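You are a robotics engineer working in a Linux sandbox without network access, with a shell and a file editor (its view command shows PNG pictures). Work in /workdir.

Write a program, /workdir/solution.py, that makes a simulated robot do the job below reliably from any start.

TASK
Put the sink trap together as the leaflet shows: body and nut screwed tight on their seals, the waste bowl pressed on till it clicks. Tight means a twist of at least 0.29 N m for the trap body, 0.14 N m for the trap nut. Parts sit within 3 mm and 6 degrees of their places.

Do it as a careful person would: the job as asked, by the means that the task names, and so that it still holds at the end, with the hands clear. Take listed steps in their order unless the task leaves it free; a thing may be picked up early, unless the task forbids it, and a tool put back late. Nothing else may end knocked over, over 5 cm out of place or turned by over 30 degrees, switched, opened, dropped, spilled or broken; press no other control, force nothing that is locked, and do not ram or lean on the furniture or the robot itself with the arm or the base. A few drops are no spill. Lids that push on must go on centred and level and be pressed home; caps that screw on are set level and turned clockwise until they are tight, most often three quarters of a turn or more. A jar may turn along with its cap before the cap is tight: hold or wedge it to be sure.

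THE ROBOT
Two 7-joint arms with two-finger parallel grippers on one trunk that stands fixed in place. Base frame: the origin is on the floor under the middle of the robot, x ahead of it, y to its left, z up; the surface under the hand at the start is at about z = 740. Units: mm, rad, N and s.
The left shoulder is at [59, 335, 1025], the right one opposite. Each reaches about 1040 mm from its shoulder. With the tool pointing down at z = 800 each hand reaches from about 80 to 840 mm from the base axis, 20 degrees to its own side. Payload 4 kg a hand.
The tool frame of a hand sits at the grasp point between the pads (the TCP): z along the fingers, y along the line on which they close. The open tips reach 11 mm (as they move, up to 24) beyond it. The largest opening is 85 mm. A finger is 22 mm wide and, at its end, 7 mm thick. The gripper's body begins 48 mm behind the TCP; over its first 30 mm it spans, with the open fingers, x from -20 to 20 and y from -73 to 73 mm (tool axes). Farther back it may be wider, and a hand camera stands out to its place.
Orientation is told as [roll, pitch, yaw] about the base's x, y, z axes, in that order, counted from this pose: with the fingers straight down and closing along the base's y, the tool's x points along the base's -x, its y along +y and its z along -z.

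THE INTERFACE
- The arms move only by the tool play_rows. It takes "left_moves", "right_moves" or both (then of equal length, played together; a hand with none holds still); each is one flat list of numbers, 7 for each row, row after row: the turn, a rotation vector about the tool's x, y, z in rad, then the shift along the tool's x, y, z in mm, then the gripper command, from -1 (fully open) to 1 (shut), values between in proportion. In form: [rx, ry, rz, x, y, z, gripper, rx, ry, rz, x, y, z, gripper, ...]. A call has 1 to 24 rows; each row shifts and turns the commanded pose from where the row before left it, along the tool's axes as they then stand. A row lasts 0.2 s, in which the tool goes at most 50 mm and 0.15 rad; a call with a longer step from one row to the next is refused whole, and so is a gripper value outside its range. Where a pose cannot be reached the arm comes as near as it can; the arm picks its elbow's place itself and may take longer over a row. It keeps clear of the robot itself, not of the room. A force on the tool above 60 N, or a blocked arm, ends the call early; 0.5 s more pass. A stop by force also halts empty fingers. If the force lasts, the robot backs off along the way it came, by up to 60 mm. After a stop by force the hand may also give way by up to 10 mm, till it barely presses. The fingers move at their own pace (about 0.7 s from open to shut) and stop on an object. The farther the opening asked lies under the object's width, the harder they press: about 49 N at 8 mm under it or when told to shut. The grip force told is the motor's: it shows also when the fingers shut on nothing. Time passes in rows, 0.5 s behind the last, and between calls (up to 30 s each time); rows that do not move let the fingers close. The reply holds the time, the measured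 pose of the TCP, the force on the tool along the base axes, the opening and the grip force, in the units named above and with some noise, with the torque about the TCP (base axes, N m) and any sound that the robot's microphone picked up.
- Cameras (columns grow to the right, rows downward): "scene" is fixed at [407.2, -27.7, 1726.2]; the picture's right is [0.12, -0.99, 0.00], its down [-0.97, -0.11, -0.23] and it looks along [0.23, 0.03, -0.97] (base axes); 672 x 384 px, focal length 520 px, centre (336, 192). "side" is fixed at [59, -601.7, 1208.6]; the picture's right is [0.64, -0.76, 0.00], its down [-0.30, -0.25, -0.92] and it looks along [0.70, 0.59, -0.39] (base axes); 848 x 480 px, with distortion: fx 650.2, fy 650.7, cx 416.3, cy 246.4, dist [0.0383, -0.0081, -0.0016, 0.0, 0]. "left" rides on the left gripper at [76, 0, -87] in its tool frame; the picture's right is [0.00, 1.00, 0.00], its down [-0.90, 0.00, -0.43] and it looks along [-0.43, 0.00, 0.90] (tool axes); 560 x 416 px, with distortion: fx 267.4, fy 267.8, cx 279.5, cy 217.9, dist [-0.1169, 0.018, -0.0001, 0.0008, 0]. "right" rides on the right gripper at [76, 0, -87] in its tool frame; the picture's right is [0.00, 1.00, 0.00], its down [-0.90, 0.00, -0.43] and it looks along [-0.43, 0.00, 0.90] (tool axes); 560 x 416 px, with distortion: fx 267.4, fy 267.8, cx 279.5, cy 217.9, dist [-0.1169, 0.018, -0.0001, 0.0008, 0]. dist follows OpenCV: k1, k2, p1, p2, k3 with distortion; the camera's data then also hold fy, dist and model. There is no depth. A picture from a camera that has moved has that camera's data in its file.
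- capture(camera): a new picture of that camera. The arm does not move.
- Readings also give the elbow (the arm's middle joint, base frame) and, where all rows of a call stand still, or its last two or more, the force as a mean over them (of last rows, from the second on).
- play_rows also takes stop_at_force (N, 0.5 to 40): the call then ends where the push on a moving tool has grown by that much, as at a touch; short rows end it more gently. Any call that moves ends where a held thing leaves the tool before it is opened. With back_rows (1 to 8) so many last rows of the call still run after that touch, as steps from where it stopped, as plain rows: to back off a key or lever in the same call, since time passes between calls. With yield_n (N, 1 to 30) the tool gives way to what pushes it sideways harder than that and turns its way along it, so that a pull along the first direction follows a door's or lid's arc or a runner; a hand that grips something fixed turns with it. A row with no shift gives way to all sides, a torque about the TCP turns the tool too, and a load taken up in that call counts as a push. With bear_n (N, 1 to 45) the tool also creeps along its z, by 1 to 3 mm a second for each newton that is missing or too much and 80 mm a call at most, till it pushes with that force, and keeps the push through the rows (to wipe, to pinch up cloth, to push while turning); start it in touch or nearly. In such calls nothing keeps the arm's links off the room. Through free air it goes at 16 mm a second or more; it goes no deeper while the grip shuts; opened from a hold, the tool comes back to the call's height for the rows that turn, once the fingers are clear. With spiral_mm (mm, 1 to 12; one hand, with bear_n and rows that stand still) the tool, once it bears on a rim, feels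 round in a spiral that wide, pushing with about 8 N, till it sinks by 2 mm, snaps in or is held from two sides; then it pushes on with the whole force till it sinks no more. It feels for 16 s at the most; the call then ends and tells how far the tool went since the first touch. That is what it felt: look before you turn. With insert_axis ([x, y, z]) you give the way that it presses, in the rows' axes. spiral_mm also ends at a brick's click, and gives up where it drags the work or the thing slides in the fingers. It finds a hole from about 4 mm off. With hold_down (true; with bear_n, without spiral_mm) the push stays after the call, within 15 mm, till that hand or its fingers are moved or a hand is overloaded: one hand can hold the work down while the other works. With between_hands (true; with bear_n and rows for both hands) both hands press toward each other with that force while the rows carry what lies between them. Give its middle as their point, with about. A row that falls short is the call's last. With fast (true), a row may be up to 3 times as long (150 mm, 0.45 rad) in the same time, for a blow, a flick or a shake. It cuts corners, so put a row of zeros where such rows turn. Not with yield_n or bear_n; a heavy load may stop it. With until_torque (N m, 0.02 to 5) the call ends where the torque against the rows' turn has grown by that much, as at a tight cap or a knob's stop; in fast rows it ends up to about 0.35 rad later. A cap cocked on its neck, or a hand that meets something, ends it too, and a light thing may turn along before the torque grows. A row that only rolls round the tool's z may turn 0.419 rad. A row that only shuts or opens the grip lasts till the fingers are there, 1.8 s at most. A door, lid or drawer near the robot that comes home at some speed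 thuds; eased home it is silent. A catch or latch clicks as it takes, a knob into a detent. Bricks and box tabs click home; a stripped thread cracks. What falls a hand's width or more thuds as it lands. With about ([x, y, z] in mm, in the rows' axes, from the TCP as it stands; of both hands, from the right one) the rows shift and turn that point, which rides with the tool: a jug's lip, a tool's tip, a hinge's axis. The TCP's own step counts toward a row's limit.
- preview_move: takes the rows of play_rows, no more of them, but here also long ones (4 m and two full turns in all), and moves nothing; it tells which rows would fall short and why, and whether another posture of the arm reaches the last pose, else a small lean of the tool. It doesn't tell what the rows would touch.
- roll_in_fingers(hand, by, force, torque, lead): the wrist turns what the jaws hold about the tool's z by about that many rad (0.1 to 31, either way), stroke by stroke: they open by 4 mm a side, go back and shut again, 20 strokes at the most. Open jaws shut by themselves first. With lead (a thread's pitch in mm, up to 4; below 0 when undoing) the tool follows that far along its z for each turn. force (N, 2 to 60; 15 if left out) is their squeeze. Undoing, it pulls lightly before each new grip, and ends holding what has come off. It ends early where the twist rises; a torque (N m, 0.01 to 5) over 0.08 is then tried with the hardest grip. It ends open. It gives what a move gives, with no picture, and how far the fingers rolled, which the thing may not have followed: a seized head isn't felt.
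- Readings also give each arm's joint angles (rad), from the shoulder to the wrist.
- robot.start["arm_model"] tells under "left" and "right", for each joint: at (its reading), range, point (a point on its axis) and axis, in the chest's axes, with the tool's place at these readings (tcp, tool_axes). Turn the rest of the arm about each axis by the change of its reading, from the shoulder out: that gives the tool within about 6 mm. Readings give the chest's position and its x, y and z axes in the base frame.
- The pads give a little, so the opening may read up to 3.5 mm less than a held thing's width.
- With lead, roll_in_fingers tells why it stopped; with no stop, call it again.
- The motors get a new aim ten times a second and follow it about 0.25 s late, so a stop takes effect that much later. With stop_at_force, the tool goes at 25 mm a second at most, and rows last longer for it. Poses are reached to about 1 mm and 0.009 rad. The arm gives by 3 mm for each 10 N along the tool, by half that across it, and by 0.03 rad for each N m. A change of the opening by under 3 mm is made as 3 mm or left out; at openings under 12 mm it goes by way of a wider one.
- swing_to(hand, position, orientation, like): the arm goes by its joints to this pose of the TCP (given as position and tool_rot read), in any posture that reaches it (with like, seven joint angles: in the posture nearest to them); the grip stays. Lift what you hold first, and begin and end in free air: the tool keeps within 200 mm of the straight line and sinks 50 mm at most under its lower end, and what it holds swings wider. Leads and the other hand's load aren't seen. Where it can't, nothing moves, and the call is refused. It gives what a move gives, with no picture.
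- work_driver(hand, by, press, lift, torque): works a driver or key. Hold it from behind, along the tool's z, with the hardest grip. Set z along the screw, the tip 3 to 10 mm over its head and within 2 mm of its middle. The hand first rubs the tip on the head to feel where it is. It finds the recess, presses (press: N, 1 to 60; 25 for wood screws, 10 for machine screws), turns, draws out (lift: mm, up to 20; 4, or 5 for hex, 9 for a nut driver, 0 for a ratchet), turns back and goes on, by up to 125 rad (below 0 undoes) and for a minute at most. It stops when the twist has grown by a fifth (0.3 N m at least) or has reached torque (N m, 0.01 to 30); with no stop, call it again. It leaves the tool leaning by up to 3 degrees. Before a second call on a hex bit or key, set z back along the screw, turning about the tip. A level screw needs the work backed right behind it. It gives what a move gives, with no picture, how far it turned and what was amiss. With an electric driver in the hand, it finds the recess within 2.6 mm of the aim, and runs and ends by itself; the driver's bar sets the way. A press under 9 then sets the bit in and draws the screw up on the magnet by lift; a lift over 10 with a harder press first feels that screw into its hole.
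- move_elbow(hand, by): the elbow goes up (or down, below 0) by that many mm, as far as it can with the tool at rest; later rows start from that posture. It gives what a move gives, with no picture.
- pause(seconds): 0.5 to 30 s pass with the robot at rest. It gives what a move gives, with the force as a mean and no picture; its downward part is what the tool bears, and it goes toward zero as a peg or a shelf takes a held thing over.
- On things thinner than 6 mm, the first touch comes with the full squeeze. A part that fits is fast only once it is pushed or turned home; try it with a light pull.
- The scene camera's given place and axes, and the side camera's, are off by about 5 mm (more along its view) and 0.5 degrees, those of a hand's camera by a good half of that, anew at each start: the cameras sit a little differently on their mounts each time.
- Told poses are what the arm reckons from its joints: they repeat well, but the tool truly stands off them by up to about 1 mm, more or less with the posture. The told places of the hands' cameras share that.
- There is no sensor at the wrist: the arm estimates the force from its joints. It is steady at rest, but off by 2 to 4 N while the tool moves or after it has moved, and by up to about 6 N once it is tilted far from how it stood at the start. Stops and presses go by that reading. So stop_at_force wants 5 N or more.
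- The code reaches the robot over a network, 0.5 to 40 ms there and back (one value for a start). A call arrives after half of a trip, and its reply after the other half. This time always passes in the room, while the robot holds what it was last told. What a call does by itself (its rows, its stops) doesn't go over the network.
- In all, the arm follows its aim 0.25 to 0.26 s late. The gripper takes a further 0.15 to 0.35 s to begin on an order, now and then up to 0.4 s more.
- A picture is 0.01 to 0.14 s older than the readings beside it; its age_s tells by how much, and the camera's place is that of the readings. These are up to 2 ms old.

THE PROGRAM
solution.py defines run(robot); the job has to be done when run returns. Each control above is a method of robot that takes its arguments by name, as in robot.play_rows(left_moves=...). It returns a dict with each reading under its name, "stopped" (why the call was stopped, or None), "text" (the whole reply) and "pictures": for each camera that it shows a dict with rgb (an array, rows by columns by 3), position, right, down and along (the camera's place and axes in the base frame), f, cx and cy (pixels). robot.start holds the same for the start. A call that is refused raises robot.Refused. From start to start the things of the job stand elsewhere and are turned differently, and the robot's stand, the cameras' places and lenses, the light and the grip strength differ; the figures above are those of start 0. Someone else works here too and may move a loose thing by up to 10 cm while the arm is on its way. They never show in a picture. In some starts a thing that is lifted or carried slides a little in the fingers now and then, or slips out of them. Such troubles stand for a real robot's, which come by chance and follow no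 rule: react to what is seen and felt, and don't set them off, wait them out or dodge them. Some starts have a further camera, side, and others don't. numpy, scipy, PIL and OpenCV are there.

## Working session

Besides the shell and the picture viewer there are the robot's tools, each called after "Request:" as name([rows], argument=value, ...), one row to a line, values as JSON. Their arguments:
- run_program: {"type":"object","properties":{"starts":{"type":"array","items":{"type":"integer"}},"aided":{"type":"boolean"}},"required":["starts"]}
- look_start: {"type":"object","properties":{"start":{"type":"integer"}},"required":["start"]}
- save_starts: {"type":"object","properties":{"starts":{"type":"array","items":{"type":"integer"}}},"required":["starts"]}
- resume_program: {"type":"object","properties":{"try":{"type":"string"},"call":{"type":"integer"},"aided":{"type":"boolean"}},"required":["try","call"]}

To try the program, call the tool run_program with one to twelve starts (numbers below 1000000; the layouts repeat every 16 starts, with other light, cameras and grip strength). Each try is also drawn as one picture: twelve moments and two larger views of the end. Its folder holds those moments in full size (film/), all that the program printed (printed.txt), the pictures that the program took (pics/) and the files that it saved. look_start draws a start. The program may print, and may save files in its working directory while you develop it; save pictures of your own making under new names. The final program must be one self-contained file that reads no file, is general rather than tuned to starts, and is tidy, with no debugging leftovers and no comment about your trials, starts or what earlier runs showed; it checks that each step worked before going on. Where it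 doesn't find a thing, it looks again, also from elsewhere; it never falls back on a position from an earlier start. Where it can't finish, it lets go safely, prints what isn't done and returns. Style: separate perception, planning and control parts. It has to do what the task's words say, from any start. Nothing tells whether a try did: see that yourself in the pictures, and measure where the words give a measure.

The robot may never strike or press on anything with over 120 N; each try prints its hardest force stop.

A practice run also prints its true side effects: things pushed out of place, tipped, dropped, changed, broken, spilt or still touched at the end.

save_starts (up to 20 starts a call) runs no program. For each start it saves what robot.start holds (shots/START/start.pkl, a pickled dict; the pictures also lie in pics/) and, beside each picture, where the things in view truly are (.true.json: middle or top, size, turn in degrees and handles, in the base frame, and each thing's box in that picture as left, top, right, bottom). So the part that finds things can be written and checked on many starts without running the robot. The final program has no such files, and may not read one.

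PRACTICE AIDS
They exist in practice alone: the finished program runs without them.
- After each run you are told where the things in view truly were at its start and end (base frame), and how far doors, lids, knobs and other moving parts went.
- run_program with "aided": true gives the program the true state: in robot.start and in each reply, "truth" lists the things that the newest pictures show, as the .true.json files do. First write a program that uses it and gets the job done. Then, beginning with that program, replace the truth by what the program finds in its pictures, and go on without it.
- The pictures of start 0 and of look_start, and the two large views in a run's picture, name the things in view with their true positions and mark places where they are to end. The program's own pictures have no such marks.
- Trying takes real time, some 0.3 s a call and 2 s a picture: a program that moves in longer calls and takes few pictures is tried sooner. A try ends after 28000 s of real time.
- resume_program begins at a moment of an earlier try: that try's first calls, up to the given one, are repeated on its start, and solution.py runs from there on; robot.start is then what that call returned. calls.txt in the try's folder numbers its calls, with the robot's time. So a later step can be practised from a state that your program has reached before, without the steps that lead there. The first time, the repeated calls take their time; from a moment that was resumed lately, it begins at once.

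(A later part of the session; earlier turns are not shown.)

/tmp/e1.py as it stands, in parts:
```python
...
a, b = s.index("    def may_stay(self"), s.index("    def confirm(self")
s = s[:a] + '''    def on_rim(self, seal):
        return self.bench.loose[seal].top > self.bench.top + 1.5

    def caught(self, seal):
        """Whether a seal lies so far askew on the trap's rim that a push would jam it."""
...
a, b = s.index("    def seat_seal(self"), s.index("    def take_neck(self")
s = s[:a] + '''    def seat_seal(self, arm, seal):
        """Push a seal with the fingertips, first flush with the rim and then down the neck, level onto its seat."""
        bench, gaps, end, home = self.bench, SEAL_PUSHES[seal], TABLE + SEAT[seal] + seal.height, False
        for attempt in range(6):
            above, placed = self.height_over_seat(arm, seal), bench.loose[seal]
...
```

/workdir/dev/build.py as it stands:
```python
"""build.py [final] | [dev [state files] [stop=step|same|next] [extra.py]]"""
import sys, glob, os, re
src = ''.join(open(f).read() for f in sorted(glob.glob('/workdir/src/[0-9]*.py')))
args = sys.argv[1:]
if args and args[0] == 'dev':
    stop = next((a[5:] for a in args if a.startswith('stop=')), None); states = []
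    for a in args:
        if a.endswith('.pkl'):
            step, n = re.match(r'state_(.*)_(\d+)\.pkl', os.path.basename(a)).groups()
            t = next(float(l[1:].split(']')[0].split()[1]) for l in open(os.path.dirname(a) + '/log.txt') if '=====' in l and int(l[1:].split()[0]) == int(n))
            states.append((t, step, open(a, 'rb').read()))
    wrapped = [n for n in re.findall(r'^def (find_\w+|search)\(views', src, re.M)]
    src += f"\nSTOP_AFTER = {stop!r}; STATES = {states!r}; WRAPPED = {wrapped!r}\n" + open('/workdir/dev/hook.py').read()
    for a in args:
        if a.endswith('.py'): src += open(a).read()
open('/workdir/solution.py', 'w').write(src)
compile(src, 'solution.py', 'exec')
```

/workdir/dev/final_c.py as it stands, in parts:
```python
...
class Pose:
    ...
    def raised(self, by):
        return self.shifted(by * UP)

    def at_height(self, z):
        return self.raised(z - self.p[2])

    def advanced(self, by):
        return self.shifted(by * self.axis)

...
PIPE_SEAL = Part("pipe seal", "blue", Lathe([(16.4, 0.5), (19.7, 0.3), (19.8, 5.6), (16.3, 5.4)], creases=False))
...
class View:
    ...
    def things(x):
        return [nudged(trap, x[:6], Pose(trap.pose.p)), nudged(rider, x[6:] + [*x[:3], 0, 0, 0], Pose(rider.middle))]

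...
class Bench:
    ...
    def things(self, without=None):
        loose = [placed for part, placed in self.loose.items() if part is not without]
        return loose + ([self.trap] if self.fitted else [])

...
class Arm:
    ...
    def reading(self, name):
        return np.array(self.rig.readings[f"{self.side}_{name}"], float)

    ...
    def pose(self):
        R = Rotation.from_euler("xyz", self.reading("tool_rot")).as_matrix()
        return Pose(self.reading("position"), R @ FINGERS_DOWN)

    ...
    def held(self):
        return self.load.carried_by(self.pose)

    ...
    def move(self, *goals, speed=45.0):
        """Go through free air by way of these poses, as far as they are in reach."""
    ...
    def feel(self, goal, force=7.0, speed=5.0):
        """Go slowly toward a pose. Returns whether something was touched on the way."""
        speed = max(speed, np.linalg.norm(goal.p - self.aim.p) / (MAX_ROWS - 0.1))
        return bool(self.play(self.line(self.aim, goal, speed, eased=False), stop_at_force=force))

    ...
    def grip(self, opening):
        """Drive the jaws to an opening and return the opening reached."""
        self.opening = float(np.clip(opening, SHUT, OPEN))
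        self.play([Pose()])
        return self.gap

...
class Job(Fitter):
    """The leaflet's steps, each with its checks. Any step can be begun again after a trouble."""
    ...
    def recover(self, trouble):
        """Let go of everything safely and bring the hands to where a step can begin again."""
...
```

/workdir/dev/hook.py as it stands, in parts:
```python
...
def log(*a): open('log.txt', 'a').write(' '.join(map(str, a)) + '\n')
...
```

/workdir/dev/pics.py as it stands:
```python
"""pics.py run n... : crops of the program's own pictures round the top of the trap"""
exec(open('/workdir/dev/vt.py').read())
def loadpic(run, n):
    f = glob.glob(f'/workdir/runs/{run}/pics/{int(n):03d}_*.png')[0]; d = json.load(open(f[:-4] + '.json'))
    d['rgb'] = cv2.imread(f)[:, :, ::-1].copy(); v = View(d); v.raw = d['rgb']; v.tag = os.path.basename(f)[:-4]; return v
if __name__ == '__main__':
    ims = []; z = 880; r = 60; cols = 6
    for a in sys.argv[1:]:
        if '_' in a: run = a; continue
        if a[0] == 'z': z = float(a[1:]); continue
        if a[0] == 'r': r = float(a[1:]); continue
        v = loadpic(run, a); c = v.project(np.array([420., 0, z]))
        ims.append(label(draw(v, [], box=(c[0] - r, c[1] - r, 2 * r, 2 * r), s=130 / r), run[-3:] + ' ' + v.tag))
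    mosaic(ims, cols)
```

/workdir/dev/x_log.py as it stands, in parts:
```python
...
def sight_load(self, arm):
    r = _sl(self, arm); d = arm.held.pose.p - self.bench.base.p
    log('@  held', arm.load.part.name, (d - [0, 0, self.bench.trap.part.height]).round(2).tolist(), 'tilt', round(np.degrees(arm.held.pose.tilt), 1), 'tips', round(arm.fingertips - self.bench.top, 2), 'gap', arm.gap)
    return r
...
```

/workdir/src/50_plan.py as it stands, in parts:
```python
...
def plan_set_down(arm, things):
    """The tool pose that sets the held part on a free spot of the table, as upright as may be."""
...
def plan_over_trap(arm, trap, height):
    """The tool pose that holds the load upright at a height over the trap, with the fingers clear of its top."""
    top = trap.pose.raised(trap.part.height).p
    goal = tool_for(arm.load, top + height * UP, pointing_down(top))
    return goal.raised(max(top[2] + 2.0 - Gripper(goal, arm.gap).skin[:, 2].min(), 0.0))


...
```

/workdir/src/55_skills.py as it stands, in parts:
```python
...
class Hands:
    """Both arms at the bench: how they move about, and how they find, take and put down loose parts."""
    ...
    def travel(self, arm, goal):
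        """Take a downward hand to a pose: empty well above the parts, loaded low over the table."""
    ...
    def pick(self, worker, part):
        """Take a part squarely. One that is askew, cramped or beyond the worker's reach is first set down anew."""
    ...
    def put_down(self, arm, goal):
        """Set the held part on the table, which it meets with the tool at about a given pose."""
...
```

```bash
cd /workdir; sed -n 140,260p src/20_models.py; cat src/38_bench.py
```

```text
SEALS = (CUP_SEAL, PIPE_SEAL)

# Height of each part's foot above the table in the finished trap.
SEAT = {CUP: 0.0, CUP_SEAL: 36.2, BODY: 41.0, PIPE: 71.0, PIPE_SEAL: 115.0, NUT: 103.2, BOWL: 155.0,
        STRAINER: 183.0, STOPPER: 186.0}
# The tilt at which a part lies on its side, and the tilt from which it safely rights itself.
SIDE_TILT = {CUP: 1.57, CUP_SEAL: 1.57, BODY: 1.64, PIPE: 1.57, PIPE_SEAL: 1.57, NUT: 1.57, BOWL: 1.33,
             STRAINER: 1.3, STOPPER: 2.11}
STEADY_TILT = {CUP: 0.4, CUP_SEAL: 1.2, BODY: 0.3, PIPE: 0.1, PIPE_SEAL: 1.2, NUT: 0.6, BOWL: 0.4,
               STRAINER: 0.7, STOPPER: 0.6}


@lru_cache(maxsize=None)
def assembly(parts):
    """The first parts of the trap, put together, as one part."""
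    pieces = [(lathe, pose.raised(SEAT[part])) for part in parts for lathe, pose in part.pieces]
    return Part("trap", "any", pieces[0][0], pieces[1:])


class Placed(namedtuple("Placed", "part pose")):
    """A part at a pose."""

    @property
    def middle(self):
        return self.pose.to_world(self.part.middle)

    @property
    def skin(self):
        return self.pose.to_world(self.part.skin)

    @property
    def bottom(self):
        """The height of the part's lowest point."""
        frames = [(lathe, self.pose @ pose) for lathe, pose in self.part.pieces]
        return min(frame.p[2] + np.min(lathe.outline @ [-np.sin(frame.tilt), np.cos(frame.tilt)])
                   for lathe, frame in frames)

    @property
    def top(self):
        return self.skin[:, 2].max()

    def shifted(self, by):
        return Placed(self.part, self.pose.shifted(by))

    def turned(self, rotvec):
        """Turned about its middle."""
        return Placed(self.part, self.pose.turned(rotvec, self.middle))

    def resting_on(self, point):
        """Shifted so that its middle is over a point, and its lowest point at that height."""
        return self.shifted(point - np.array([*self.middle[:2], self.bottom]))

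    def hides(self, points, eye):
        """Which of the points the part hides from the eye."""
        points, eye = self.pose.to_local(points), self.pose.to_local(eye)
        rays = unit(eye - points)
        nearest = np.sum((self.part.middle - points) * rays, axis=1)
        miss = np.linalg.norm(points + nearest[:, None] * rays - self.part.middle, axis=1)
        near = (miss < self.part.reach) & (nearest > -self.part.reach)
        steps = np.maximum(nearest[near, None] + np.arange(-self.part.reach, self.part.reach, 1.5), 0.0)
        hidden = np.zeros(len(points), bool)
        hidden[near] = self.part.contains(points[near, None] + steps[..., None] * rays[near, None]).any(axis=1)
        return hidden

    def clearance(self, points):
        """The distance from the cylinders round the part's pieces to the nearest of the points."""
        nearest = 1e9
        for lathe, pose in self.part.pieces:
            local = (self.pose @ pose).to_local(points)
            across = np.maximum(np.hypot(local[:, 0], local[:, 1]) - lathe.radius, 0)
            along = np.maximum(np.abs(local[:, 2] - lathe.height / 2) - lathe.height / 2, 0)
            nearest = np.hypot(across, along).min(initial=nearest)
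        return float(nearest)

    def seen_from(self, frame):
        return Placed(self.part, frame.inverse() @ self.pose)

    def carried_by(self, frame):
        return Placed(self.part, frame @ self.pose)


def rest_poses(part, floor, tumbled=False):
    """A part over the origin: standing on a floor, and if tumbled also lying or leaning every way."""
    turns = [np.eye(3)]
    if tumbled and part in SEALS:
        turns += [turn(tilt * level(k * np.pi / 8)) for tilt in (0.65, 1.0, 1.3, 1.56) for k in range(16)]
    elif tumbled:
        turns += [turn([0, np.pi, 0])]
        turns += [turn(k * np.pi / 12 * UP) @ turn([0, SIDE_TILT[part], 0]) @ turn(np.pi / 2 * UP) for k in range(24)]
    return [Placed(part, Pose(R=R)).resting_on(floor * UP) for R in turns]


def fingertip_reach(gap):
    """How far the fingertips stand beyond the grasp point at this opening."""
    return np.sqrt(57.5 ** 2 - (37 - (85 - gap) / 2) ** 2) - 33.0


class Gripper(namedtuple("Gripper", "pose gap")):
    """A hand at a pose, as boxes in its tool frame."""

    def boxes(self, with_camera=True):
        inner, tip = self.gap / 2, fingertip_reach(self.gap)
        finger = [((-11, inner, tip - 38), (11, inner + 7.5, tip)),
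                  ((-14, inner, tip - 62), (14, inner + 16, tip - 22)),
                  ((-18, inner, tip - 66), (18, inner + 32, tip - 38)),
                  ((-18, min(inner, 22) - 8, -92), (18, 75, min(tip - 52, -38)))]
        boxes = finger + [((x0, -y1, z0), (x1, -y0, z1)) for (x0, y0, z0), (x1, y1, z1) in finger]
        boxes += [((-22, -40, -105), (22, 40, -52)), ((-58, -40, -330), (40, 40, -82))]
        if with_camera:
            boxes += [((35, -20, -125), (100, 20, -75))]
        return np.array(boxes, float)

    @property
    def skin(self):
        shares = np.array(np.meshgrid(*[np.linspace(0, 1, 4)] * 3)).reshape(3, -1).T
        return self.pose.to_world(np.concatenate([low + shares * (high - low) for low, high in self.boxes()]))

    def hides(self, points, eye, margin=1.0):
        points, eye = self.pose.to_local(points), self.pose.to_local(eye)
        boxes = self.boxes(with_camera=np.linalg.norm(eye - [76, 0, -87]) > 20)
        rays = (eye - points)[:, None] + 1e-9


# ======================================================================================
# Perception: what is known about the bench
# ======================================================================================

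WORK_SPOT = np.array([420.0, 0.0, TABLE])
SEARCH_ORDER = (CUP_SEAL, PIPE_SEAL, NUT, BODY, CUP, BOWL, PIPE, STRAINER, STOPPER)
TRAYS_BOUNDS = (340.0, 860.0, -520.0, 520.0)
TABLE_BOUNDS = (200.0, 920.0, -620.0, 620.0)
FOUND = 0.45
FOLLOWED = 0.35


def ways_to_rest(part, tumbled=False):
    low = (TABLE + TRAY_FLOOR) / 2
    return rest_poses(part, low, tumbled) + (rest_poses(part, TRAY_RAILS) if part in SEALS else [])


def bounds_round(place, reach):
    return place[0] - reach, place[0] + reach, place[1] - reach, place[1] + reach


def stood_up(placed):
    return Placed(placed.part, upright(*placed.pose.p, heading_of(placed.pose.R[:, 0])))


class Bench:
    """The trap as far as it stands, the loose parts' poses, and where mislaid parts were last."""

    def __init__(self):
        self.base, self.fitted = Pose(WORK_SPOT), ()
        self.loose, self.mislaid = {}, {}

    @property
    def trap(self):
        return Placed(assembly(self.fitted), self.base)

    @property
    def top(self):
        """The height of the trap's top."""
        return TABLE + self.trap.part.height

    @property
    def trap_astray(self):
        return np.linalg.norm(self.base.p - WORK_SPOT) > 30

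    def things(self, without=None):
        loose = [placed for part, placed in self.loose.items() if part is not without]
        return loose + ([self.trap] if self.fitted else [])

    def seat_of(self, part, above=0.0):
        return Placed(part, self.base.raised(SEAT[part] + above))

    def off_axis(self, placed):
        return np.linalg.norm((placed.middle - self.base.p)[:2])

    def over_trap(self, placed):
        return bool(self.fitted) and self.off_axis(placed) < 25

    def on_trap(self, part):
        """Whether a part that is not yet fitted was last known to be on the trap."""
        return part in self.loose and self.over_trap(self.loose[part])

    def note(self, placed):
        self.loose[placed.part] = placed
        self.mislaid.pop(placed.part, None)

    def note_trap(self, pose):
        base = upright(*pose.p[:2], TABLE, heading_of(pose.R[:, 0]))
        for part in list(filter(self.on_trap, self.loose)):
            self.loose[part] = self.loose[part].shifted(base.p - self.base.p)
        self.base = base

    def mislay(self, part):
        """Forget how a part lies and keep only its place."""
        if part in self.loose:
            self.mislaid[part] = self.loose.pop(part).middle

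    def add(self, part):
        self.loose.pop(part, None)
        if part not in self.fitted:
            self.fitted += (part,)

    def take_stock(self, views):
        """Note the standing parts that the pictures show and that are not yet known."""
        for part in (part for part in SEARCH_ORDER if part not in self.loose):
            sightings = search(views, ways_to_rest(part), TRAYS_BOUNDS, self.things())
            if sightings and sightings[0].score > FOUND:
                self.note(sightings[0].placed)

    def candidates(self, views, part, bounds):
        """Sightings, best first, of a part that may lie any way."""
        return search(views, ways_to_rest(part, tumbled=True), bounds, self.things(part))

    def identify(self, views, part, place):
        """Find how a part lies from several close pictures round a place. Returns whether it is there."""
        others = self.things(part)
        sightings = [find_leaning(views, rough.placed, others)
                     for rough in self.candidates(views, part, bounds_round(place, 120))[:2]]
        if not sightings or max(sighting.score for sighting in sightings) < FOUND:
            return False
        placed = max(sightings, key=lambda sighting: sighting.score).placed
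        if placed.pose.tilt < 0.08:
            placed = measure(views, stood_up(placed), others).placed
        self.note(placed if self.fitted else placed.resting_on(Pose(placed.middle).at_height(TABLE).p))
        return True

    def locate(self, view, part, reach):
        """Measure a loose part that rests as it did, near its last place. Returns whether it is there."""
        others, known = self.things(part), self.loose[part]
        standing = known.pose.tilt < 0.02
        placed, score = find_near([view], known, others, reach, lift=3.0 if standing else 0.3, turned=standing)
        if score < FOUND:
            return False
        if standing and view.slack > 1:
            placed = Placed(part, placed.pose.at_height(TABLE))
        elif standing:
            on_rails = part in SEALS or known.bottom > TRAY_RAILS - 2
            floors = (TABLE, TRAY_FLOOR, TRAY_RAILS) if on_rails else (TABLE, TRAY_FLOOR)
            drop, ray = min((z - placed.pose.p[2] for z in floors), key=abs), placed.middle - view.camera.p
            placed = measure([view], placed.shifted(ray * drop / ray[2]), others, lift=0.3).placed
        self.note(placed)
        return True

    def locate_trap(self, views):
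        """Look for the trap well round its last place. Returns whether it was found."""
        model = Placed(self.trap.part, Pose(TABLE * UP, self.base.R))
        others = [placed for part, placed in self.loose.items() if not self.on_trap(part)]
        sightings = search(views, [model], bounds_round(self.base.p, 120), others)
        if not sightings or sightings[0].score < FOUND:
            return False
        self.note_trap(sightings[0].placed.pose)
        return True
```

```bash
cd /workdir; for f in x_common x_ring x_seal1 x_seal2 x_seal3 x_probe; do echo "#### $f"; cat dev/$f.py; done; cat dev/q.sh; ls runs | awk -F_ '{print $1}' | uniq -c | tail -40 | tr '\n' ' '; ls runs/079_start110/*.pkl | grep state
```

```text
#### x_common

import os, json
def _param(default):
    try:
        Q = json.load(open('/workdir/dev/queue.json')); p = Q.pop(0); json.dump(Q, open('/workdir/dev/queue.json', 'w'))
    except Exception as e:
        log('no queue', repr(e)[:80]); p = default[int.from_bytes(os.urandom(2), 'big') % len(default)]
    log('PARAM', p); return p
def _setup(robot, part=PIPE_SEAL):
    job = Job(robot); arm = job.left; b = job.bench
    b.loose.pop(part, None)
    g = grasp_from_above(Placed(part, Pose([0, 0, 0])), 0.0)
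    arm.grasp = g; arm.load = g.load(g.pose)
    return job, arm, b
def _seeload(job, arm):
    trap, held = find_trap_and_load(job.side_views(arm), job.bench.trap, arm.held, arm.pose)
    job.follow_trap(trap); arm.load = held.placed.seen_from(arm.pose)
    d = held.placed.pose.p - trap.placed.pose.p
    log('@  held', (d - [0, 0, trap.placed.part.height]).round(2).tolist(), 'tips', round(arm.fingertips - job.bench.top, 2)); return d
def _rider(job, arm, part, tag):
    a = job.sight_rider(arm, part); b = job.bench
    if a is None: log('@ ', tag, 'not seen'); return
    p = b.loose[part]; t = DEV.truth.get(part.name, {})
    log('@ ', tag, (p.middle - b.base.p - [0, 0, b.trap.part.height]).round(2).tolist(), 'tilt', round(np.degrees(p.pose.tilt), 1), 'to', round(np.degrees(heading_of(p.pose.axis))), 'true', t.get('centre'), t.get('tilt'))
def _force(job, arm, tag):
    log('@ ', tag, 'pos', arm.pose.p.round(2).tolist(), 'tips', round(arm.fingertips - job.bench.top, 2), 'F', arm.reading('wrist_force').round(1).tolist(), 'gap', arm.gap)
#### x_ring

def _truth(part):
    t = DEV.truth[part.name]; return t['centre'], t['tilt']
def ring_test(self):
    arm, bench = self.left, self.bench
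    part = PIPE_SEAL if PIPE in bench.fitted else CUP_SEAL
    self.take_sides(arm)
    self.pick(arm, part)
    for k in range(4):
        spot = np.array([385., 160, 740])
        goal = tool_for(arm.load, spot + [0, 0, 7], pointing_down(spot)); self.travel(arm, goal.raised(22)); arm.feel(goal, speed=2.0)
        self.let_go(arm, 30); bench.loose[part] = standing(bench.loose[part])
        self.set_on_trap(arm, part, 0)
        above = self.sight_rider(arm, part, askew=True)
        print('RES', above, _truth(part), _truth(CUP), bench.loose[part].middle - bench.base.p)
        if k == 3 or (part is CUP_SEAL and above < 8): break
        arm.grip(GRIPS[part].opening + 6)
        self.take(arm, part, 0.0, 30)
    self.seat_seal(arm, part, *((34.3, 24.0) if part is PIPE_SEAL else (51.0, 12.0)))
    raise SystemExit
setattr(Job, START_AT, ring_test); ring_test.__name__ = START_AT
#### x_seal1

def _setup(robot):
    job = Job(robot); arm = job.left; b = job.bench
    b.loose.pop(PIPE_SEAL, None)
    g = grasp_from_above(Placed(PIPE_SEAL, Pose([0, 0, 0])), 0.0)
    arm.grasp = g; arm.load = g.load(g.pose)
    return job, arm, b
def _seeload(job, arm):
    trap, held = find_trap_and_load(job.side_views(arm), job.bench.trap, arm.held, arm.pose)
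    job.follow_trap(trap); arm.load = held.placed.seen_from(arm.pose)
    log('   ring-trap', (held.placed.pose.p - trap.placed.pose.p).round(2).tolist(), 'in hand', arm.load.pose.p.round(2).tolist(), 'tips', round(arm.fingertips, 2))
def _force(job, arm, tag):
    job.rig.call('pause', seconds=0.6); log(_t(), tag, 'pos', arm.pose.p.round(2).tolist(), 'tips', round(arm.fingertips, 2), 'F', arm.reading('wrist_force').round(2).tolist(), 'gap', arm.gap)
def _run(robot):
    job, arm, b = _setup(robot)
    _seeload(job, arm); _force(job, arm, 'before')
    job.lower_onto(arm, b.trap.part.height - 2, 8.0)
    _force(job, arm, 'lowered'); job.side_views(arm)
    b.note(arm.held); arm.load = None
    arm.grip(18); _force(job, arm, 'opened'); job.side_views(arm)
    arm.back_off(25); _force(job, arm, 'risen')
    job.sight_rider(arm, PIPE_SEAL)
#### x_seal2

def _run(robot):
    job, arm, b = _setup(robot)
    P = _param([dict(bias=[0, 0], h=1.0), dict(bias=[0, 1], h=1.0), dict(bias=[0, -1], h=1.0)]); bias = np.array([*P['bias'], 0.0])
    for attempt in range(6):
        d = _seeload(job, arm)
        if attempt and np.linalg.norm((d - bias)[:2]) < 0.35: break
        foot = b.base.at_height(b.top + P['h']).p + bias
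        arm.settle(tool_for(arm.load, foot, pointing_down(foot)), tolerance=0.3)
    _force(job, arm, 'over')
    b.note(arm.held); arm.load = None
    arm.grip(18); _force(job, arm, 'opened')
    arm.back_off(25); _rider(job, arm, PIPE_SEAL, 'released')
    def done():
        _force(job, arm, '  push'); return arm.fingertips < b.top + 1.0
    ok = job.push_down(arm, P.get('gap', 27.0), P.get('yaw', 0.0), b.top + 9, b.top - 1, PUSHES, done)
    arm.back_off(30); _rider(job, arm, PIPE_SEAL, 'flush' if ok else 'NOT FLUSH')
    if ok: job.seat_seal(arm, PIPE_SEAL, 34.3); log('@  SEATED')
#### x_seal3

_plan_over = plan_over_trap; _BIAS = [np.zeros(3)]
def plan_over_trap(arm, trap, height): return _plan_over(arm, trap, height).shifted(_BIAS[0])
_sl = Fitter.sight_load
def sight_load(self, arm):
    _sl(self, arm); d = arm.held.pose.p - self.bench.base.p
    log('@  held', (d - [0, 0, self.bench.trap.part.height]).round(2).tolist(), 'tilt', round(np.degrees(arm.held.pose.tilt), 1), 'tips', round(arm.fingertips - self.bench.top, 2), 'gap', arm.gap)
    return np.linalg.norm((d - _BIAS[0])[:2])
Fitter.sight_load = sight_load
_sr = Fitter.sight_rider
def sight_rider(self, arm, part, askew=False):
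    a = _sr(self, arm, part, askew); b = self.bench
    if a is None: log('@  rider not seen'); return a
    p = b.loose[part]; t = DEV.truth.get(part.name, {})
    log('@  rider', (p.middle - b.base.p - [0, 0, b.trap.part.height]).round(2).tolist(), 'tilt', round(np.degrees(p.pose.tilt), 1), 'to', round(np.degrees(heading_of(p.pose.axis))), 'true', t.get('centre'), t.get('tilt')); return a
Fitter.sight_rider = sight_rider
_bear = Arm.bear
def bear(self, force, *a, **k): _bear(self, force, *a, **k); _force(DEV.job, self, f'  push {force}')
Arm.bear = bear
_lo = Fitter.lower_onto
def lower_onto(self, arm, *a):
    _lo(self, arm, *a); _force(self, arm, 'lowered'); keep = arm.load, self.bench.base
    try: self.sight_load(arm)
    except Trouble: pass
    arm.load, self.bench.base = keep; _BIAS[0] = np.zeros(3)
Fitter.lower_onto = lower_onto
def _run(robot):
    P = _param([dict(bias=[0, 0])]); part = PIPE_SEAL
    job, arm, b = _setup(robot, part); _BIAS[0] = np.array([*P['bias'], 0.0])
    if P.get('drop'): job.line_up(arm, 1.0, 0.35); job.let_go(arm, 25); _BIAS[0] = np.zeros(3)
    else: arm.move(arm.aim.raised(10)); job.put_down(arm, plan_set_down(arm, b.things()))
    log('@ RESULT', job.carry_out(job.fit_pipe_seal), _t())
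#### x_probe

def tp(p, yaw, pitch): return Pose(p, turn(yaw * UP) @ turn([0, pitch, 0]) @ FINGERS_DOWN)
def _run(robot):
    job = Job(robot); rig = job.rig
    for a in rig.arms: a.grip(OPEN); job.go_home(a)
    def preview(a, *goals):
        steps = [x.inverse() @ y for x, y in zip((a.aim, *goals), goals)]
        rows = [round(float(v), 6) for s in steps for v in (*rotvec_of(s.R), *s.p, -1)]
        try: r = robot.preview_move(**{a.side + '_moves': rows}); print({k: v for k, v in r.items() if not k.startswith(('left_', 'right_', 'chest', 'truth'))})
        except Exception as e: print('EXC', e)
    a = rig.right
    preview(a, tp([400, -270, 900], -1.57, 0), tp([375, -270, 790], -1.57, 0.9), tp([375, -270, 790], -1.57, -0.7))
    preview(a, tp([700, -270, 900], 0, 0), tp([720, -270, 790], 0, 0.9))
    preview(a, tp([375, -200, 900], 0, 0), tp([375, -200, 790], 0, -0.9))
    preview(a, tp([480, 200, 1000], 0, 0))
    for a in rig.arms:
        s = a.sign
        a.move(tp([375, 270 * s, 880], s * np.pi / 2, 0))
        for pitch in (0.9, 0, -0.7, 0, 0.9, 0):
            a.move(tp([375, 270 * s, 800], s * np.pi / 2, pitch)); print(a.side, pitch, a.reading('joint angles').round(2).tolist(), a.reading('elbow'), a.pose.p, a.reading('wrist_force'))
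        a.move(tp([420, 0, 900], 0, 0))
        for yaw in (0, 1.5, 3.0, 0):
            q = a.reading('joint angles'); q[6] -= s * (s * yaw - a.yaw_of(a.pose)); a.swing(tp([420, 0, 900], s * yaw, 0), q); print('spin', yaw, a.reading('joint angles').round(2).tolist(), a.pose.p, rig.readings['t'])
        a.move(tp([430, 400 * s, 1000], 0, 0))
#!/bin/bash
# q.sh n : the experiment lines of the last n runs
cd /workdir; for r in $(ls runs | tail -$1); do echo "== $r"; grep -E "^(@|PARAM|no queue)|TROUBLE|>>>|INJECT" runs/$r/log.txt | cut -c1-200; done
      1 049       1 050       1 051       1 052       1 053       1 054      12 055       1 056       1 057       1 058       1 059       1 060       1 061       1 062       1 063       1 064       1 065       1 066       1 067       1 068       1 069       1 070       1 071       1 072       1 073       1 074       1 075       1 076       1 077       1 078       6 079      12 080       1 081       1 082       1 083       1 084       1 085       1 086       1 087      12 088 runs/079_start110/state_fit_body_103.pkl
runs/079_start110/state_fit_bowl_385.pkl
runs/079_start110/state_fit_cup_seal_60.pkl
runs/079_start110/state_fit_nut_333.pkl
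runs/079_start110/state_fit_pipe_250.pkl
runs/079_start110/state_fit_pipe_seal_278.pkl
runs/079_start110/state_fit_stopper_459.pkl
runs/079_start110/state_fit_strainer_427.pkl
runs/079_start110/state_get_ready_1.pkl
runs/079_start110/state_set_out_cup_18.pkl
runs/079_start110/state_stand_clear_514.pkl
runs/079_start110/state_tighten_body_199.pkl
runs/079_start110/state_turn_spout_away_232.pkl
```

```bash
cd /workdir; for r in 079_start101 079_start104 079_start105 079_start109 079_start110; do echo "== $r"; n=$(grep "===== fit_pipe_seal" runs/$r/log.txt | head -1 | sed 's/^\[ *\([0-9]*\).*/\1/'); awk -v n=$n '{s=$0; sub(/^\[ */,"",s); split(s,a," "); if (a[1]>n+2 && a[1]<n+24) print}' runs/$r/moves.txt | sed 's/ j\[.*//' | cut -c1-200; done
```

```text
== 079_start101
[292  460.4] play l n1  [592.8, 261.9, 889.4] [0.0, -0.002, -0.002] F[0.5, -0.2, 3.1] T-0.01 g18.3  
[293  461.3] play l n2  [592.5, 279.3, 890.2] [-0.002, -0.002, -0.002] F[0.2, -1.6, 1.7] T-0.06 g18.3  
[294  465.4] play l n18 {'stop_at_force': 10.0} [591.9, 279.3, 803.3] [0.0, -0.002, -0.002] F[0.2, 0.1, 3.1] T0.08 g18.3  
[296  466.2] play l n1  [592.0, 279.6, 803.0] [0.0, -0.002, -0.002] F[0.2, 0.2, 3.2] T0.09 g18.3  
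[297  467.7] play l n5 {'stop_at_force': 7.0} [591.6, 278.3, 778.5] [0.0, 0.0, -0.002] F[0.3, -0.7, 3.1] T0.17 g18.3  
[298  468.8] play l n1  [591.6, 278.3, 778.9] [0.0, -0.002, 0.007] F[0.0, -0.6, 3.5] T0.16 g7.2  
[299  470.1] play l n4  [592.3, 278.8, 791.2] [0.0, -0.002, 0.007] F[-0.1, -1.3, 0.8] T-0.05 g7.2  
[300  475.5] play l n24  [418.4, 15.9, 952.0] [0.0, 0.007, -0.002] F[1.5, 0.6, 1.8] T0.1 g6.9  
[303  477.3] play l n3  [419.1, 17.1, 940.0] [-0.012, -0.005, -0.002] F[-0.4, -0.3, 2.7] T0.11 g6.9  
[306  479.9] play l n5 {'stop_at_force': 5.0} [420.1, 16.4, 936.2] [-0.012, -0.007, -0.002] F[-0.4, 0.0, 2.4] T0.12 g7.2 stopped in row 5 (left hand): the force on the tool changed by as much as was a
[307  481.0] play l n1  [419.7, 17.3, 936.3] [-0.012, -0.007, -0.002] F[-0.3, -0.6, 1.8] T0.11 g18.0  
[308  482.3] play l n4  [419.3, 17.3, 960.1] [-0.014, -0.007, -0.002] F[-0.8, -0.5, 0.0] T0.04 g18.0  
== 079_start104
[319  501.0] play l n1  [600.4, 282.3, 888.2] [-0.003, 0.004, 0.003] F[-1.3, 0.2, -0.7] T0.09 g17.6  
[320  501.9] play l n2  [601.8, 298.0, 887.9] [-0.005, -0.005, -0.005] F[-0.2, 0.6, -0.4] T0.06 g17.6  
[321  506.0] play l n18 {'stop_at_force': 10.0} [602.2, 298.1, 803.3] [0.002, 0.0, 0.002] F[0.1, 0.3, 0.6] T0.07 g17.6  
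[323  506.8] play l n1  [602.3, 298.2, 803.7] [0.002, -0.002, 0.002] F[0.2, 0.3, 0.7] T0.06 g17.6  
[324  508.3] play l n5 {'stop_at_force': 7.0} [602.2, 297.7, 779.1] [0.002, 0.0, 0.002] F[0.2, 0.6, -0.7] T0.07 g17.6  
[325  509.9] play l n1  [602.5, 297.8, 779.0] [0.002, 0.0, 0.002] F[-0.2, 0.8, 0.7] T0.03 g0.0 stopped in row 1 (left hand): the held thing left the tool; the commanded pose is now the measured one 
[326  511.0] play l n1  [602.5, 297.8, 779.0] [0.002, 0.0, 0.002] F[-0.2, 1.0, 0.5] T0.04 g18.1  
[327  511.9] play l n2  [602.3, 298.1, 787.1] [0.002, -0.002, 0.002] F[-0.9, 1.0, 0.9] T-0.01 g18.1  
[328  513.8] play l n7  [602.1, 297.7, 890.4] [0.002, -0.002, 0.002] F[-0.8, 0.5, -0.2] T-0.01 g18.1  
[329  514.8] paus r n0 {'seconds': 0.5} [421.4, -115.2, 860.7] [-0.019, 1.419, -1.592] F[-0.5, -1.3, -2.5] T0.03 g85.3  
[330  516.5] play l n1  [602.2, 297.7, 890.0] [0.002, 0.0, 0.002] F[-0.6, 0.8, -0.6] T-0.04 g85.3  
[331  517.8] play l n4  [582.5, 352.5, 889.8] [0.0, 0.0, 0.002] F[0.3, 0.0, -0.1] T0.08 g85.3  
[333  519.5] play l n6  [582.2, 211.3, 890.0] [0.003, 0.0, 0.002] F[0.2, 1.0, 0.4] T0.06 g85.3  
[335  520.9] play l n4  [602.4, 281.6, 890.1] [-0.004, 0.002, 0.0] F[-0.5, 0.9, 0.0] T0.07 g85.3  
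== 079_start105
[294  476.7] play l n1  [531.7, 358.0, 890.3] [-0.002, 0.003, 0.001] F[1.5, 1.8, 2.3] T0.13 g18.2  
[295  477.6] play l n2  [525.8, 376.3, 891.0] [-0.002, 0.002, 0.001] F[-0.9, 1.0, 1.6] T0.04 g18.2  
[296  481.8] play l n18 {'stop_at_force': 10.0} [525.3, 376.5, 801.9] [0.002, -0.004, 0.0] F[1.8, 2.1, 2.3] T0.11 g18.2  
[298  482.6] play l n1  [525.5, 376.7, 802.4] [0.002, -0.004, 0.002] F[1.6, 2.0, 2.2] T0.11 g18.2  
[299  484.1] play l n5 {'stop_at_force': 7.0} [525.5, 376.9, 779.0] [-0.002, 0.005, 0.004] F[0.7, 1.2, 1.5] T0.09 g18.2  
[300  485.4] play l n1  [525.5, 377.1, 778.9] [-0.002, 0.005, 0.004] F[0.6, 1.1, 1.6] T0.09 g6.8  
[301  486.8] play l n4  [525.7, 376.5, 791.1] [-0.002, 0.003, 0.004] F[1.9, 2.4, 0.1] T0.06 g6.8  
[302  490.2] play l n14  [447.8, 112.6, 796.1] [-0.002, 0.003, 0.004] F[1.5, 1.0, 0.4] T-0.09 g6.8  
[303  493.3] play l n13  [419.7, 15.7, 950.2] [0.005, 0.005, 0.004] F[1.7, 1.6, 0.0] T0.05 g6.8  
[306  495.2] play l n3  [420.0, 14.8, 939.3] [0.025, 0.016, -0.003] F[1.8, 0.4, 0.9] T0.15 g6.8  
[307  496.0] play l n1  [420.8, 15.3, 940.4] [0.025, 0.016, -0.001] F[2.3, 2.4, 1.9] T0.16 g6.8  
[308  496.7] play l n1  [420.8, 15.2, 940.3] [0.025, 0.016, -0.003] F[2.3, 2.3, 1.9] T0.16 g6.8  
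[309  497.5] play l n1  [420.8, 15.2, 940.3] [0.025, 0.016, -0.003] F[2.3, 2.4, 2.0] T0.15 g6.8  
[310  498.2] play l n1  [419.7, 15.0, 940.1] [0.025, 0.016, -0.003] F[3.4, 1.5, 0.9] T0.17 g6.8  
[311  498.9] play l n1  [419.9, 16.0, 940.3] [0.028, 0.024, 0.004] F[1.6, 2.9, 0.7] T0.21 g6.8  
[312  499.7] play l n1  [420.2, 15.0, 939.2] [0.028, 0.023, 0.002] F[2.3, 2.1, 1.3] T0.26 g6.8  
== 079_start109
[301  509.8] play l n1  [579.3, 283.6, 888.5] [-0.002, 0.0, 0.005] F[0.6, -0.7, 0.2] T-0.03 g17.6  
[302  510.8] play l n2  [579.6, 295.7, 888.4] [-0.001, 0.0, -0.003] F[-0.7, -0.9, 0.3] T-0.05 g17.6  
[303  514.9] play l n18 {'stop_at_force': 10.0} [579.0, 295.4, 804.0] [0.001, 0.002, -0.003] F[0.4, -0.7, 0.4] T0.05 g17.6  
[305  515.7] play l n1  [579.1, 295.6, 804.1] [0.001, 0.0, -0.003] F[0.4, -0.7, 0.4] T0.05 g17.6  
[306  517.2] play l n5 {'stop_at_force': 7.0} [579.5, 295.6, 779.4] [-0.001, 0.002, -0.003] F[-0.5, 0.4, -0.5] T0.08 g17.6  
[307  518.4] play l n1  [579.5, 295.6, 779.3] [-0.001, 0.002, -0.003] F[-0.5, 0.4, -0.5] T0.08 g7.3  
[308  519.7] play l n4  [579.9, 295.8, 791.1] [-0.001, 0.0, -0.003] F[1.4, -0.2, -0.6] T-0.05 g7.3  
[309  525.1] play l n24  [419.7, 15.7, 951.4] [0.002, 0.0, 0.003] F[1.2, 1.7, -0.4] T0.1 g7.3  
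[312  526.9] play l n3  [419.1, 15.7, 940.5] [0.023, 0.002, 0.003] F[0.6, -0.1, -0.7] T0.2 g7.3  
[315  528.4] play l n1  [419.2, 16.0, 940.2] [0.0, 0.0, 0.003] F[0.8, -0.5, -0.6] T-0.01 g7.3  
[316  529.1] play l n1  [419.0, 16.1, 941.3] [0.002, 0.0, 0.003] F[1.0, -1.2, -0.9] T-0.01 g7.3  
[319  531.8] play l n6 {'stop_at_force': 5.0} [419.5, 16.0, 936.4] [0.002, 0.0, 0.003] F[0.9, -0.6, 0.7] T0.18 g7.3 stopped in row 6 (left hand): the force on the tool changed by as much as was asked;
== 079_start110
[283  454.4] play l n1  [659.6, 365.0, 889.8] [0.003, 0.003, 0.003] F[-1.1, -0.2, 0.1] T-0.01 g18.5  
[284  455.3] play l n2  [661.0, 382.1, 890.1] [0.002, 0.003, 0.003] F[-1.2, -1.1, -0.7] T0.03 g18.5  
[285  459.4] play l n18 {'stop_at_force': 10.0} [661.2, 381.6, 803.2] [0.003, 0.003, 0.003] F[-1.6, 0.9, 0.6] T0.09 g18.5  
[287  460.2] play l n1  [660.8, 382.2, 803.1] [-0.003, 0.002, -0.004] F[-0.8, 0.6, 0.8] T0.01 g18.5  
[288  461.8] play l n5 {'stop_at_force': 7.0} [660.9, 382.6, 779.1] [-0.002, 0.002, -0.004] F[-0.9, 0.7, 0.9] T0.07 g18.5  
[289  463.1] play l n1  [660.9, 382.7, 779.6] [-0.003, 0.002, -0.004] F[-1.2, 0.7, 2.2] T0.05 g6.7  
[290  464.4] play l n4  [660.8, 382.7, 791.3] [-0.003, 0.003, -0.004] F[-1.0, 1.3, 0.0] T-0.07 g6.7  
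[291  467.9] play l n15  [478.6, 104.2, 790.8] [0.002, 0.0, -0.002] F[-1.2, 1.5, 0.4] T-0.04 g6.7  
[292  471.5] play l n15  [420.0, 15.1, 950.9] [0.0, 0.0, -0.002] F[0.0, 1.5, 0.5] T0.06 g6.7  
[295  473.4] play l n3  [420.4, 14.6, 940.7] [0.023, -0.003, 0.005] F[-1.4, 0.7, 1.4] T-0.08 g6.7  
[296  474.1] play l n1  [420.7, 14.9, 941.9] [0.021, 0.007, 0.007] F[-1.8, 0.8, 1.0] T0.01 g6.7  
[299  475.6] play l n1  [420.6, 14.9, 942.0] [0.012, 0.004, -0.003] F[-1.8, 1.1, 0.5] T0.1 g6.7  
[300  476.3] play l n1  [420.5, 15.8, 943.4] [0.012, 0.004, -0.003] F[-1.9, -0.3, -0.5] T0.06 g6.7  
[301  477.0] play l n1  [420.0, 15.6, 941.7] [0.012, 0.005, -0.003] F[-1.4, 0.6, 0.0] T0.1 g6.7  
```

```bash
cd /workdir; sed -n 250,271p runs/088_start126/calls.txt; cat dev/ed.py; cat dev/off.py | head -40
```

```text
250 451.6 s play_rows
251 453.1 s play_rows
252 456.3 s play_rows
253 459.3 s play_rows
254 459.3 s capture
255 459.4 s capture
256 461.4 s play_rows
257 461.4 s capture
258 461.5 s capture
259 467.6 s play_rows
260 468.8 s play_rows
261 470.3 s play_rows
262 470.4 s capture
263 470.4 s capture
264 472.1 s play_rows
265 477.5 s play_rows
266 477.5 s capture
267 477.9 s preview_move
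268 479.2 s play_rows
269 480.1 s play_rows
270 484.3 s play_rows
271 484.4 s capture
def sub(f, a, b, n=1):
    f = '/workdir/src/' + [x for x in __import__('os').listdir('/workdir/src') if x.startswith(str(f))][0] if isinstance(f, int) else f
    s = open(f).read(); assert s.count(a) >= 1, (f, a); assert n == 0 or s.count(a) == n, (s.count(a), a); open(f, 'w').write(s.replace(a, b))
"""Offline views from the pictures of a run without the dev hook."""
__name__ = 'off'; exec(open('/workdir/dev/pics.py').read())
CAM = Pose([76, 0, -87], np.column_stack([[0, 1, 0], unit([-0.9, 0, -0.43]), unit([-0.43, 0, 0.9])]))
def numbers(run, side=''): return sorted(int(os.path.basename(f).split('_')[0]) for f in glob.glob(f'/workdir/runs/{run}/pics/*_{side or "*"}.png'))
def tool_of(run, n):
    d = json.load(open(glob.glob(f'/workdir/runs/{run}/pics/{int(n):03d}_*.json')[0]))
    return Pose(d['position'], np.column_stack([d[k] for k in ('right', 'down', 'along')])) @ CAM.inverse()
def mountings(run):
    f = f'/workdir/runs/{run}/mount.pkl'
    if os.path.exists(f): return pickle.load(open(f, 'rb'))
    out = {}
    for side in ('left', 'right'):
        N = numbers(run, side); k = next(i for i, n in enumerate(N) if abs(abs(heading_of(tool_of(run, n).R[:, 1]) % (2 * np.pi) - np.pi * 1.5) - 0.14) < 0.03 and abs(tool_of(run, n).p[2] - 832) < 4)
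        V = [loadpic(run, n) for n in N[k - 3:k + 1]]
        for v, n in zip(V, N[k - 3:k + 1]): v.hands = [Gripper(tool_of(run, n), 85)]
        out[side], s = calibrate(V, Placed(CUP, upright(*tool_of(run, N[k - 2]).p[:2], TABLE)))
    pickle.dump(out, open(f, 'wb')); return out
def pair(run, n, gap, slack=(0.1, 1.0)):
    M = mountings(run); V = [loadpic(run, n), loadpic(run, n + 1)]; hands = [Gripper(tool_of(run, n), gap), Gripper(tool_of(run, n + 1), 85)]; out = []
    for v, s in zip(V, slack):
        v.hands = hands; v.slack = s; out.append(v.remounted(M[v.tag.split('_')[1]]))
    return out
```

```bash
cd /workdir; python3 dev/mkstate.py 088_start126 263 fit_pipe_seal 4 423,8
cat > dev/x_gauge.py <<'E'

_TIPS = [2.0]
_rr = Hands.reach_round
def reach_round(self, arm, grasp):
    _rr(self, arm, grasp)
    if grasp.part is not PIPE_SEAL: return
    tips = grasp.grip.tips + grasp.slide; floor = grasp.pose.advanced(tips)
    hit = arm.feel(floor.advanced(4.0), speed=1.5)
    z0 = arm.pose.p[2]
    log('@  touch', hit, 'vs sight', round(z0 - floor.p[2], 2), 'F', arm.reading('wrist_force').tolist(), 'xy', (arm.pose.p - floor.p)[:2].round(2).tolist())
    goal = grasp.pose.at_height(z0 + _TIPS[0]); zs = []
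    for _ in range(7):
        arm.move(goal); zs.append(round(arm.pose.p[2] - z0, 2))
        if abs(arm.pose.p[2] - goal.p[2]) < 0.25: break
    log('@  want', _TIPS[0], 'rose', zs); self.z0 = z0
Hands.reach_round = reach_round
_co = Hands.close_on
def close_on(self, arm):
    try: _co(self, arm)
    finally: log('@  shut at', round(arm.pose.p[2] - self.z0, 2), 'gap', arm.gap)
Hands.close_on = close_on
def _run(robot):
    job = Job(robot); arm, b = job.left, job.bench
    for t in (2.0, 1.6, 2.0, 2.4, 2.0, 2.8, 2.4, 3.2):
        _TIPS[0] = t; log('@ ---', t)
        try:
            job.pick(arm, PIPE_SEAL)
            job.travel(arm, plan_over_trap(arm, b.trap, 14.0)); job.sight_load(arm)
            log('@  hang', round(arm.fingertips - arm.held.pose.p[2], 2))
            job.travel(arm, plan_over_trap(arm, b.trap, 3.0)); job.sight_load(arm)
            log('@  hang', round(arm.fingertips - arm.held.pose.p[2], 2))
            arm.move(arm.aim.raised(10)); job.put_down(arm, plan_set_down(arm, b.things()))
        except Trouble as tr:
            log('@ TROUBLE', tr); job.recover(tr)
E
python3 dev/build.py dev runs/088_start126/state_fit_pipe_seal_263.pkl dev/x_log.py dev/x_gauge.py
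```

```text
470.4 {'left': array([-0.93,  0.7 ,  1.52,  0.  ,  0.  , -0.  ]), 'right': array([ 2.99,  0.99,  0.25,  0.  , -0.  , -0.  ])}
```

Request:
resume_program(try="088_start126", call=263, aided=true)

```text
start 126: the simulator could not run this start; take another
```

```bash
cd /workdir; ls runs | tail -3; ls runs/089* 2>/dev/null | head; ls -la runs/079_start110/state_fit_pipe_seal*; grep "===== fit_pipe_seal" runs/079_start1{01,09,10}/log.txt
```

```text
088_start133
088_start134
088_start135
-rw-r--r-- 1 agent agent 1423 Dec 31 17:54 runs/079_start110/state_fit_pipe_seal_278.pkl
runs/079_start101/log.txt:[287  454.0] ===== fit_pipe_seal
runs/079_start109/log.txt:[296  502.7] ===== fit_pipe_seal
runs/079_start110/log.txt:[278  446.6] ===== fit_pipe_seal
```

```bash
cd /workdir; grep -n " 44[5-7]\.[0-9] s" runs/079_start110/calls.txt; python3 dev/build.py dev runs/079_start110/state_fit_pipe_seal_278.pkl dev/x_log.py dev/x_gauge.py
```

```text
275:275 445.2 s play_rows
276:276 445.2 s capture
277:277 445.2 s capture
278:278 446.6 s pause
279:279 447.7 s play_rows
```

Request:
resume_program(try="079_start110", call=278, aided=true)

```text
start 110: the program ran to its end; ended at 785 s after 233 calls; force stops 0; side effects: none; picture: runs/090_start110/film.png
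truly, at the start (base frame, mm): trap cup middle [617.0, 65.0, 767.0], turned -12.0 degrees; cup seal middle [637.0, 274.0, 754.0], turned -105.0 degrees; dip pipe middle [730.0, 235.0, 794.0], turned -105.0 degrees; pipe seal middle [661.0, 367.0, 755.0], turned -105.0 degrees; waste strainer middle [731.0, -65.0, 752.0], turned -80.0 degrees; waste stopper middle [654.0, -174.0, 760.0], turned -80.0 degrees; trap body middle [746.0, 329.0, 781.0], turned -105.0 degrees; trap nut middle [636.0, -80.0, 755.0], turned -80.0 degrees; waste bowl middle [748.0, -155.0, 765.0], turned -80.0 degrees; parts tray middle [692.0, -118.0, 746.0], turned -80.0 degrees; parts tray middle [696.0, 308.0, 746.0], turned -105.0 degrees
truly, at the end (base frame, mm): trap cup middle [371.0, -49.0, 771.0], turned -19.0 degrees; cup seal middle [375.0, -60.0, 770.0], turned 18.0 degrees; dip pipe middle [401.0, -146.0, 761.0], turned 22.0 degrees; pipe seal middle [385.0, 140.0, 743.0], turned -178.0 degrees; waste strainer middle [732.0, -65.0, 752.0], turned -80.0 degrees; waste stopper middle [654.0, -174.0, 760.0], turned -80.0 degrees; trap body middle [398.0, -94.0, 764.0], turned 18.0 degrees; trap nut middle [637.0, -80.0, 755.0], turned -80.0 degrees; waste bowl middle [748.0, -155.0, 765.0], turned -80.0 degrees; parts tray middle [693.0, -119.0, 746.0], turned -80.0 degrees; parts tray middle [695.0, 309.0, 746.0], turned -104.0 degrees
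```

```bash
cd /workdir; cp dev/final_c.py solution.py; grep -E "^@|TROUBLE|>>>|   !" runs/090_start110/log.txt | cut -c1-220
```

```text
@ --- 2.0
@  touch False vs sight -0.54 F [-3.2, 1.3, 6.3] xy [0.42, -0.1]
@  want 2.0 rose [np.float64(0.1), np.float64(0.1), np.float64(0.1), np.float64(0.9), np.float64(2.3), np.float64(1.1), np.float64(2.3)]
@  shut at 1.6 gap 6.7
@  held pipe seal [-1.78, 0.5, 12.65] tilt 1.0 tips 13.84 gap 6.7
@  hang 1.19
@  held pipe seal [0.51, -0.01, 1.83] tilt 0.9 tips 3.14 gap 6.7
@  hang 1.31
@ --- 1.6
@  touch True vs sight -0.06 F [-0.4, 0.9, 0.5] xy [-0.08, -0.42]
@  want 1.6 rose [np.float64(1.6)]
@  shut at 1.6 gap 6.7
@  held pipe seal [-0.17, -0.15, 14.16] tilt 1.0 tips 15.74 gap 6.7
@  hang 1.58
@  held pipe seal [0.37, 0.21, 2.55] tilt 2.0 tips 4.25 gap 6.7
@  hang 1.69
@ --- 2.0
@  touch True vs sight -0.26 F [-1.2, 0.9, 1.2] xy [0.63, -0.06]
@  want 2.0 rose [np.float64(2.2)]
@  shut at 2.2 gap 7.3
@  held pipe seal [-0.72, -0.03, 13.05] tilt 1.1 tips 15.23 gap 7.3
@  hang 2.18
@  held pipe seal [0.47, -0.54, 1.81] tilt 1.9 tips 4.63 gap 7.3
@  hang 2.82
@ --- 2.4
@  touch True vs sight 0.02 F [-1.6, 0.0, 0.8] xy [-0.33, -0.72]
@  want 2.4 rose [np.float64(1.9), np.float64(1.8), np.float64(2.8), np.float64(2.0), np.float64(2.8), np.float64(2.6)]
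@  shut at 2.6 gap 7.3
@  held pipe seal [0.7, -0.33, 13.55] tilt 1.2 tips 15.93 gap 7.3
@  hang 2.38
@  held pipe seal [0.27, -0.37, 2.62] tilt 2.0 tips 5.14 gap 7.3
@  hang 2.52
@ --- 2.0
@  touch True vs sight -0.35 F [-0.8, 1.1, 1.1] xy [0.13, -0.15]
@  want 2.0 rose [np.float64(2.3), np.float64(2.1)]
@  shut at 2.1 gap 7.3
@  held pipe seal [0.71, 0.73, 13.97] tilt 1.3 tips 15.73 gap 7.3
@  hang 1.76
@  held pipe seal [0.39, -0.39, 3.25] tilt 1.8 tips 4.44 gap 7.3
@  hang 1.19
@ --- 2.8
@  touch True vs sight -0.16 F [-1.2, 0.4, 0.8] xy [-0.36, 0.33]
@  want 2.8 rose [np.float64(2.3), np.float64(3.2), np.float64(2.4), np.float64(2.4), np.float64(3.3), np.float64(2.8)]
@  shut at 3.3 gap 6.7
   ! [425  653.0] play l n18  [419.1, 15.8, 951.4] [0.002, -0.003, 0.0] F[-1.2, 0.7, -0.1] T-0.01 g0.0 stopped in row 18 (left hand): the held thing left the tool; the commanded pose is now the measured one 
@ TROUBLE the pipe seal slipped out of the fingers
@ --- 2.4
@  touch False vs sight -0.4 F [-2.0, 1.1, 5.9] xy [0.9, -0.2]
@  want 2.4 rose [np.float64(0.2), np.float64(1.5), np.float64(1.9), np.float64(1.8), np.float64(2.1), np.float64(2.1), np.float64(2.1)]
@  shut at 3.5 gap 7.3
   ! [463  708.8] play l n5  [555.6, -21.4, 783.5] [-0.002, -0.002, 0.0] F[-0.4, 0.4, -1.0] T-0.15 g0.0 stopped in row 4 (left hand): the held thing left the tool; the commanded pose is now the measured one 
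@ TROUBLE the pipe seal slipped out of the fingers
@ --- 3.2
@  touch False vs sight -0.32 F [-2.1, 2.2, 6.8] xy [0.04, 0.64]
@  want 3.2 rose [np.float64(0.3), np.float64(2.0), np.float64(2.1), np.float64(3.3)]
@  shut at 3.7 gap 6.7
@ TROUBLE the trap is not where it was
```

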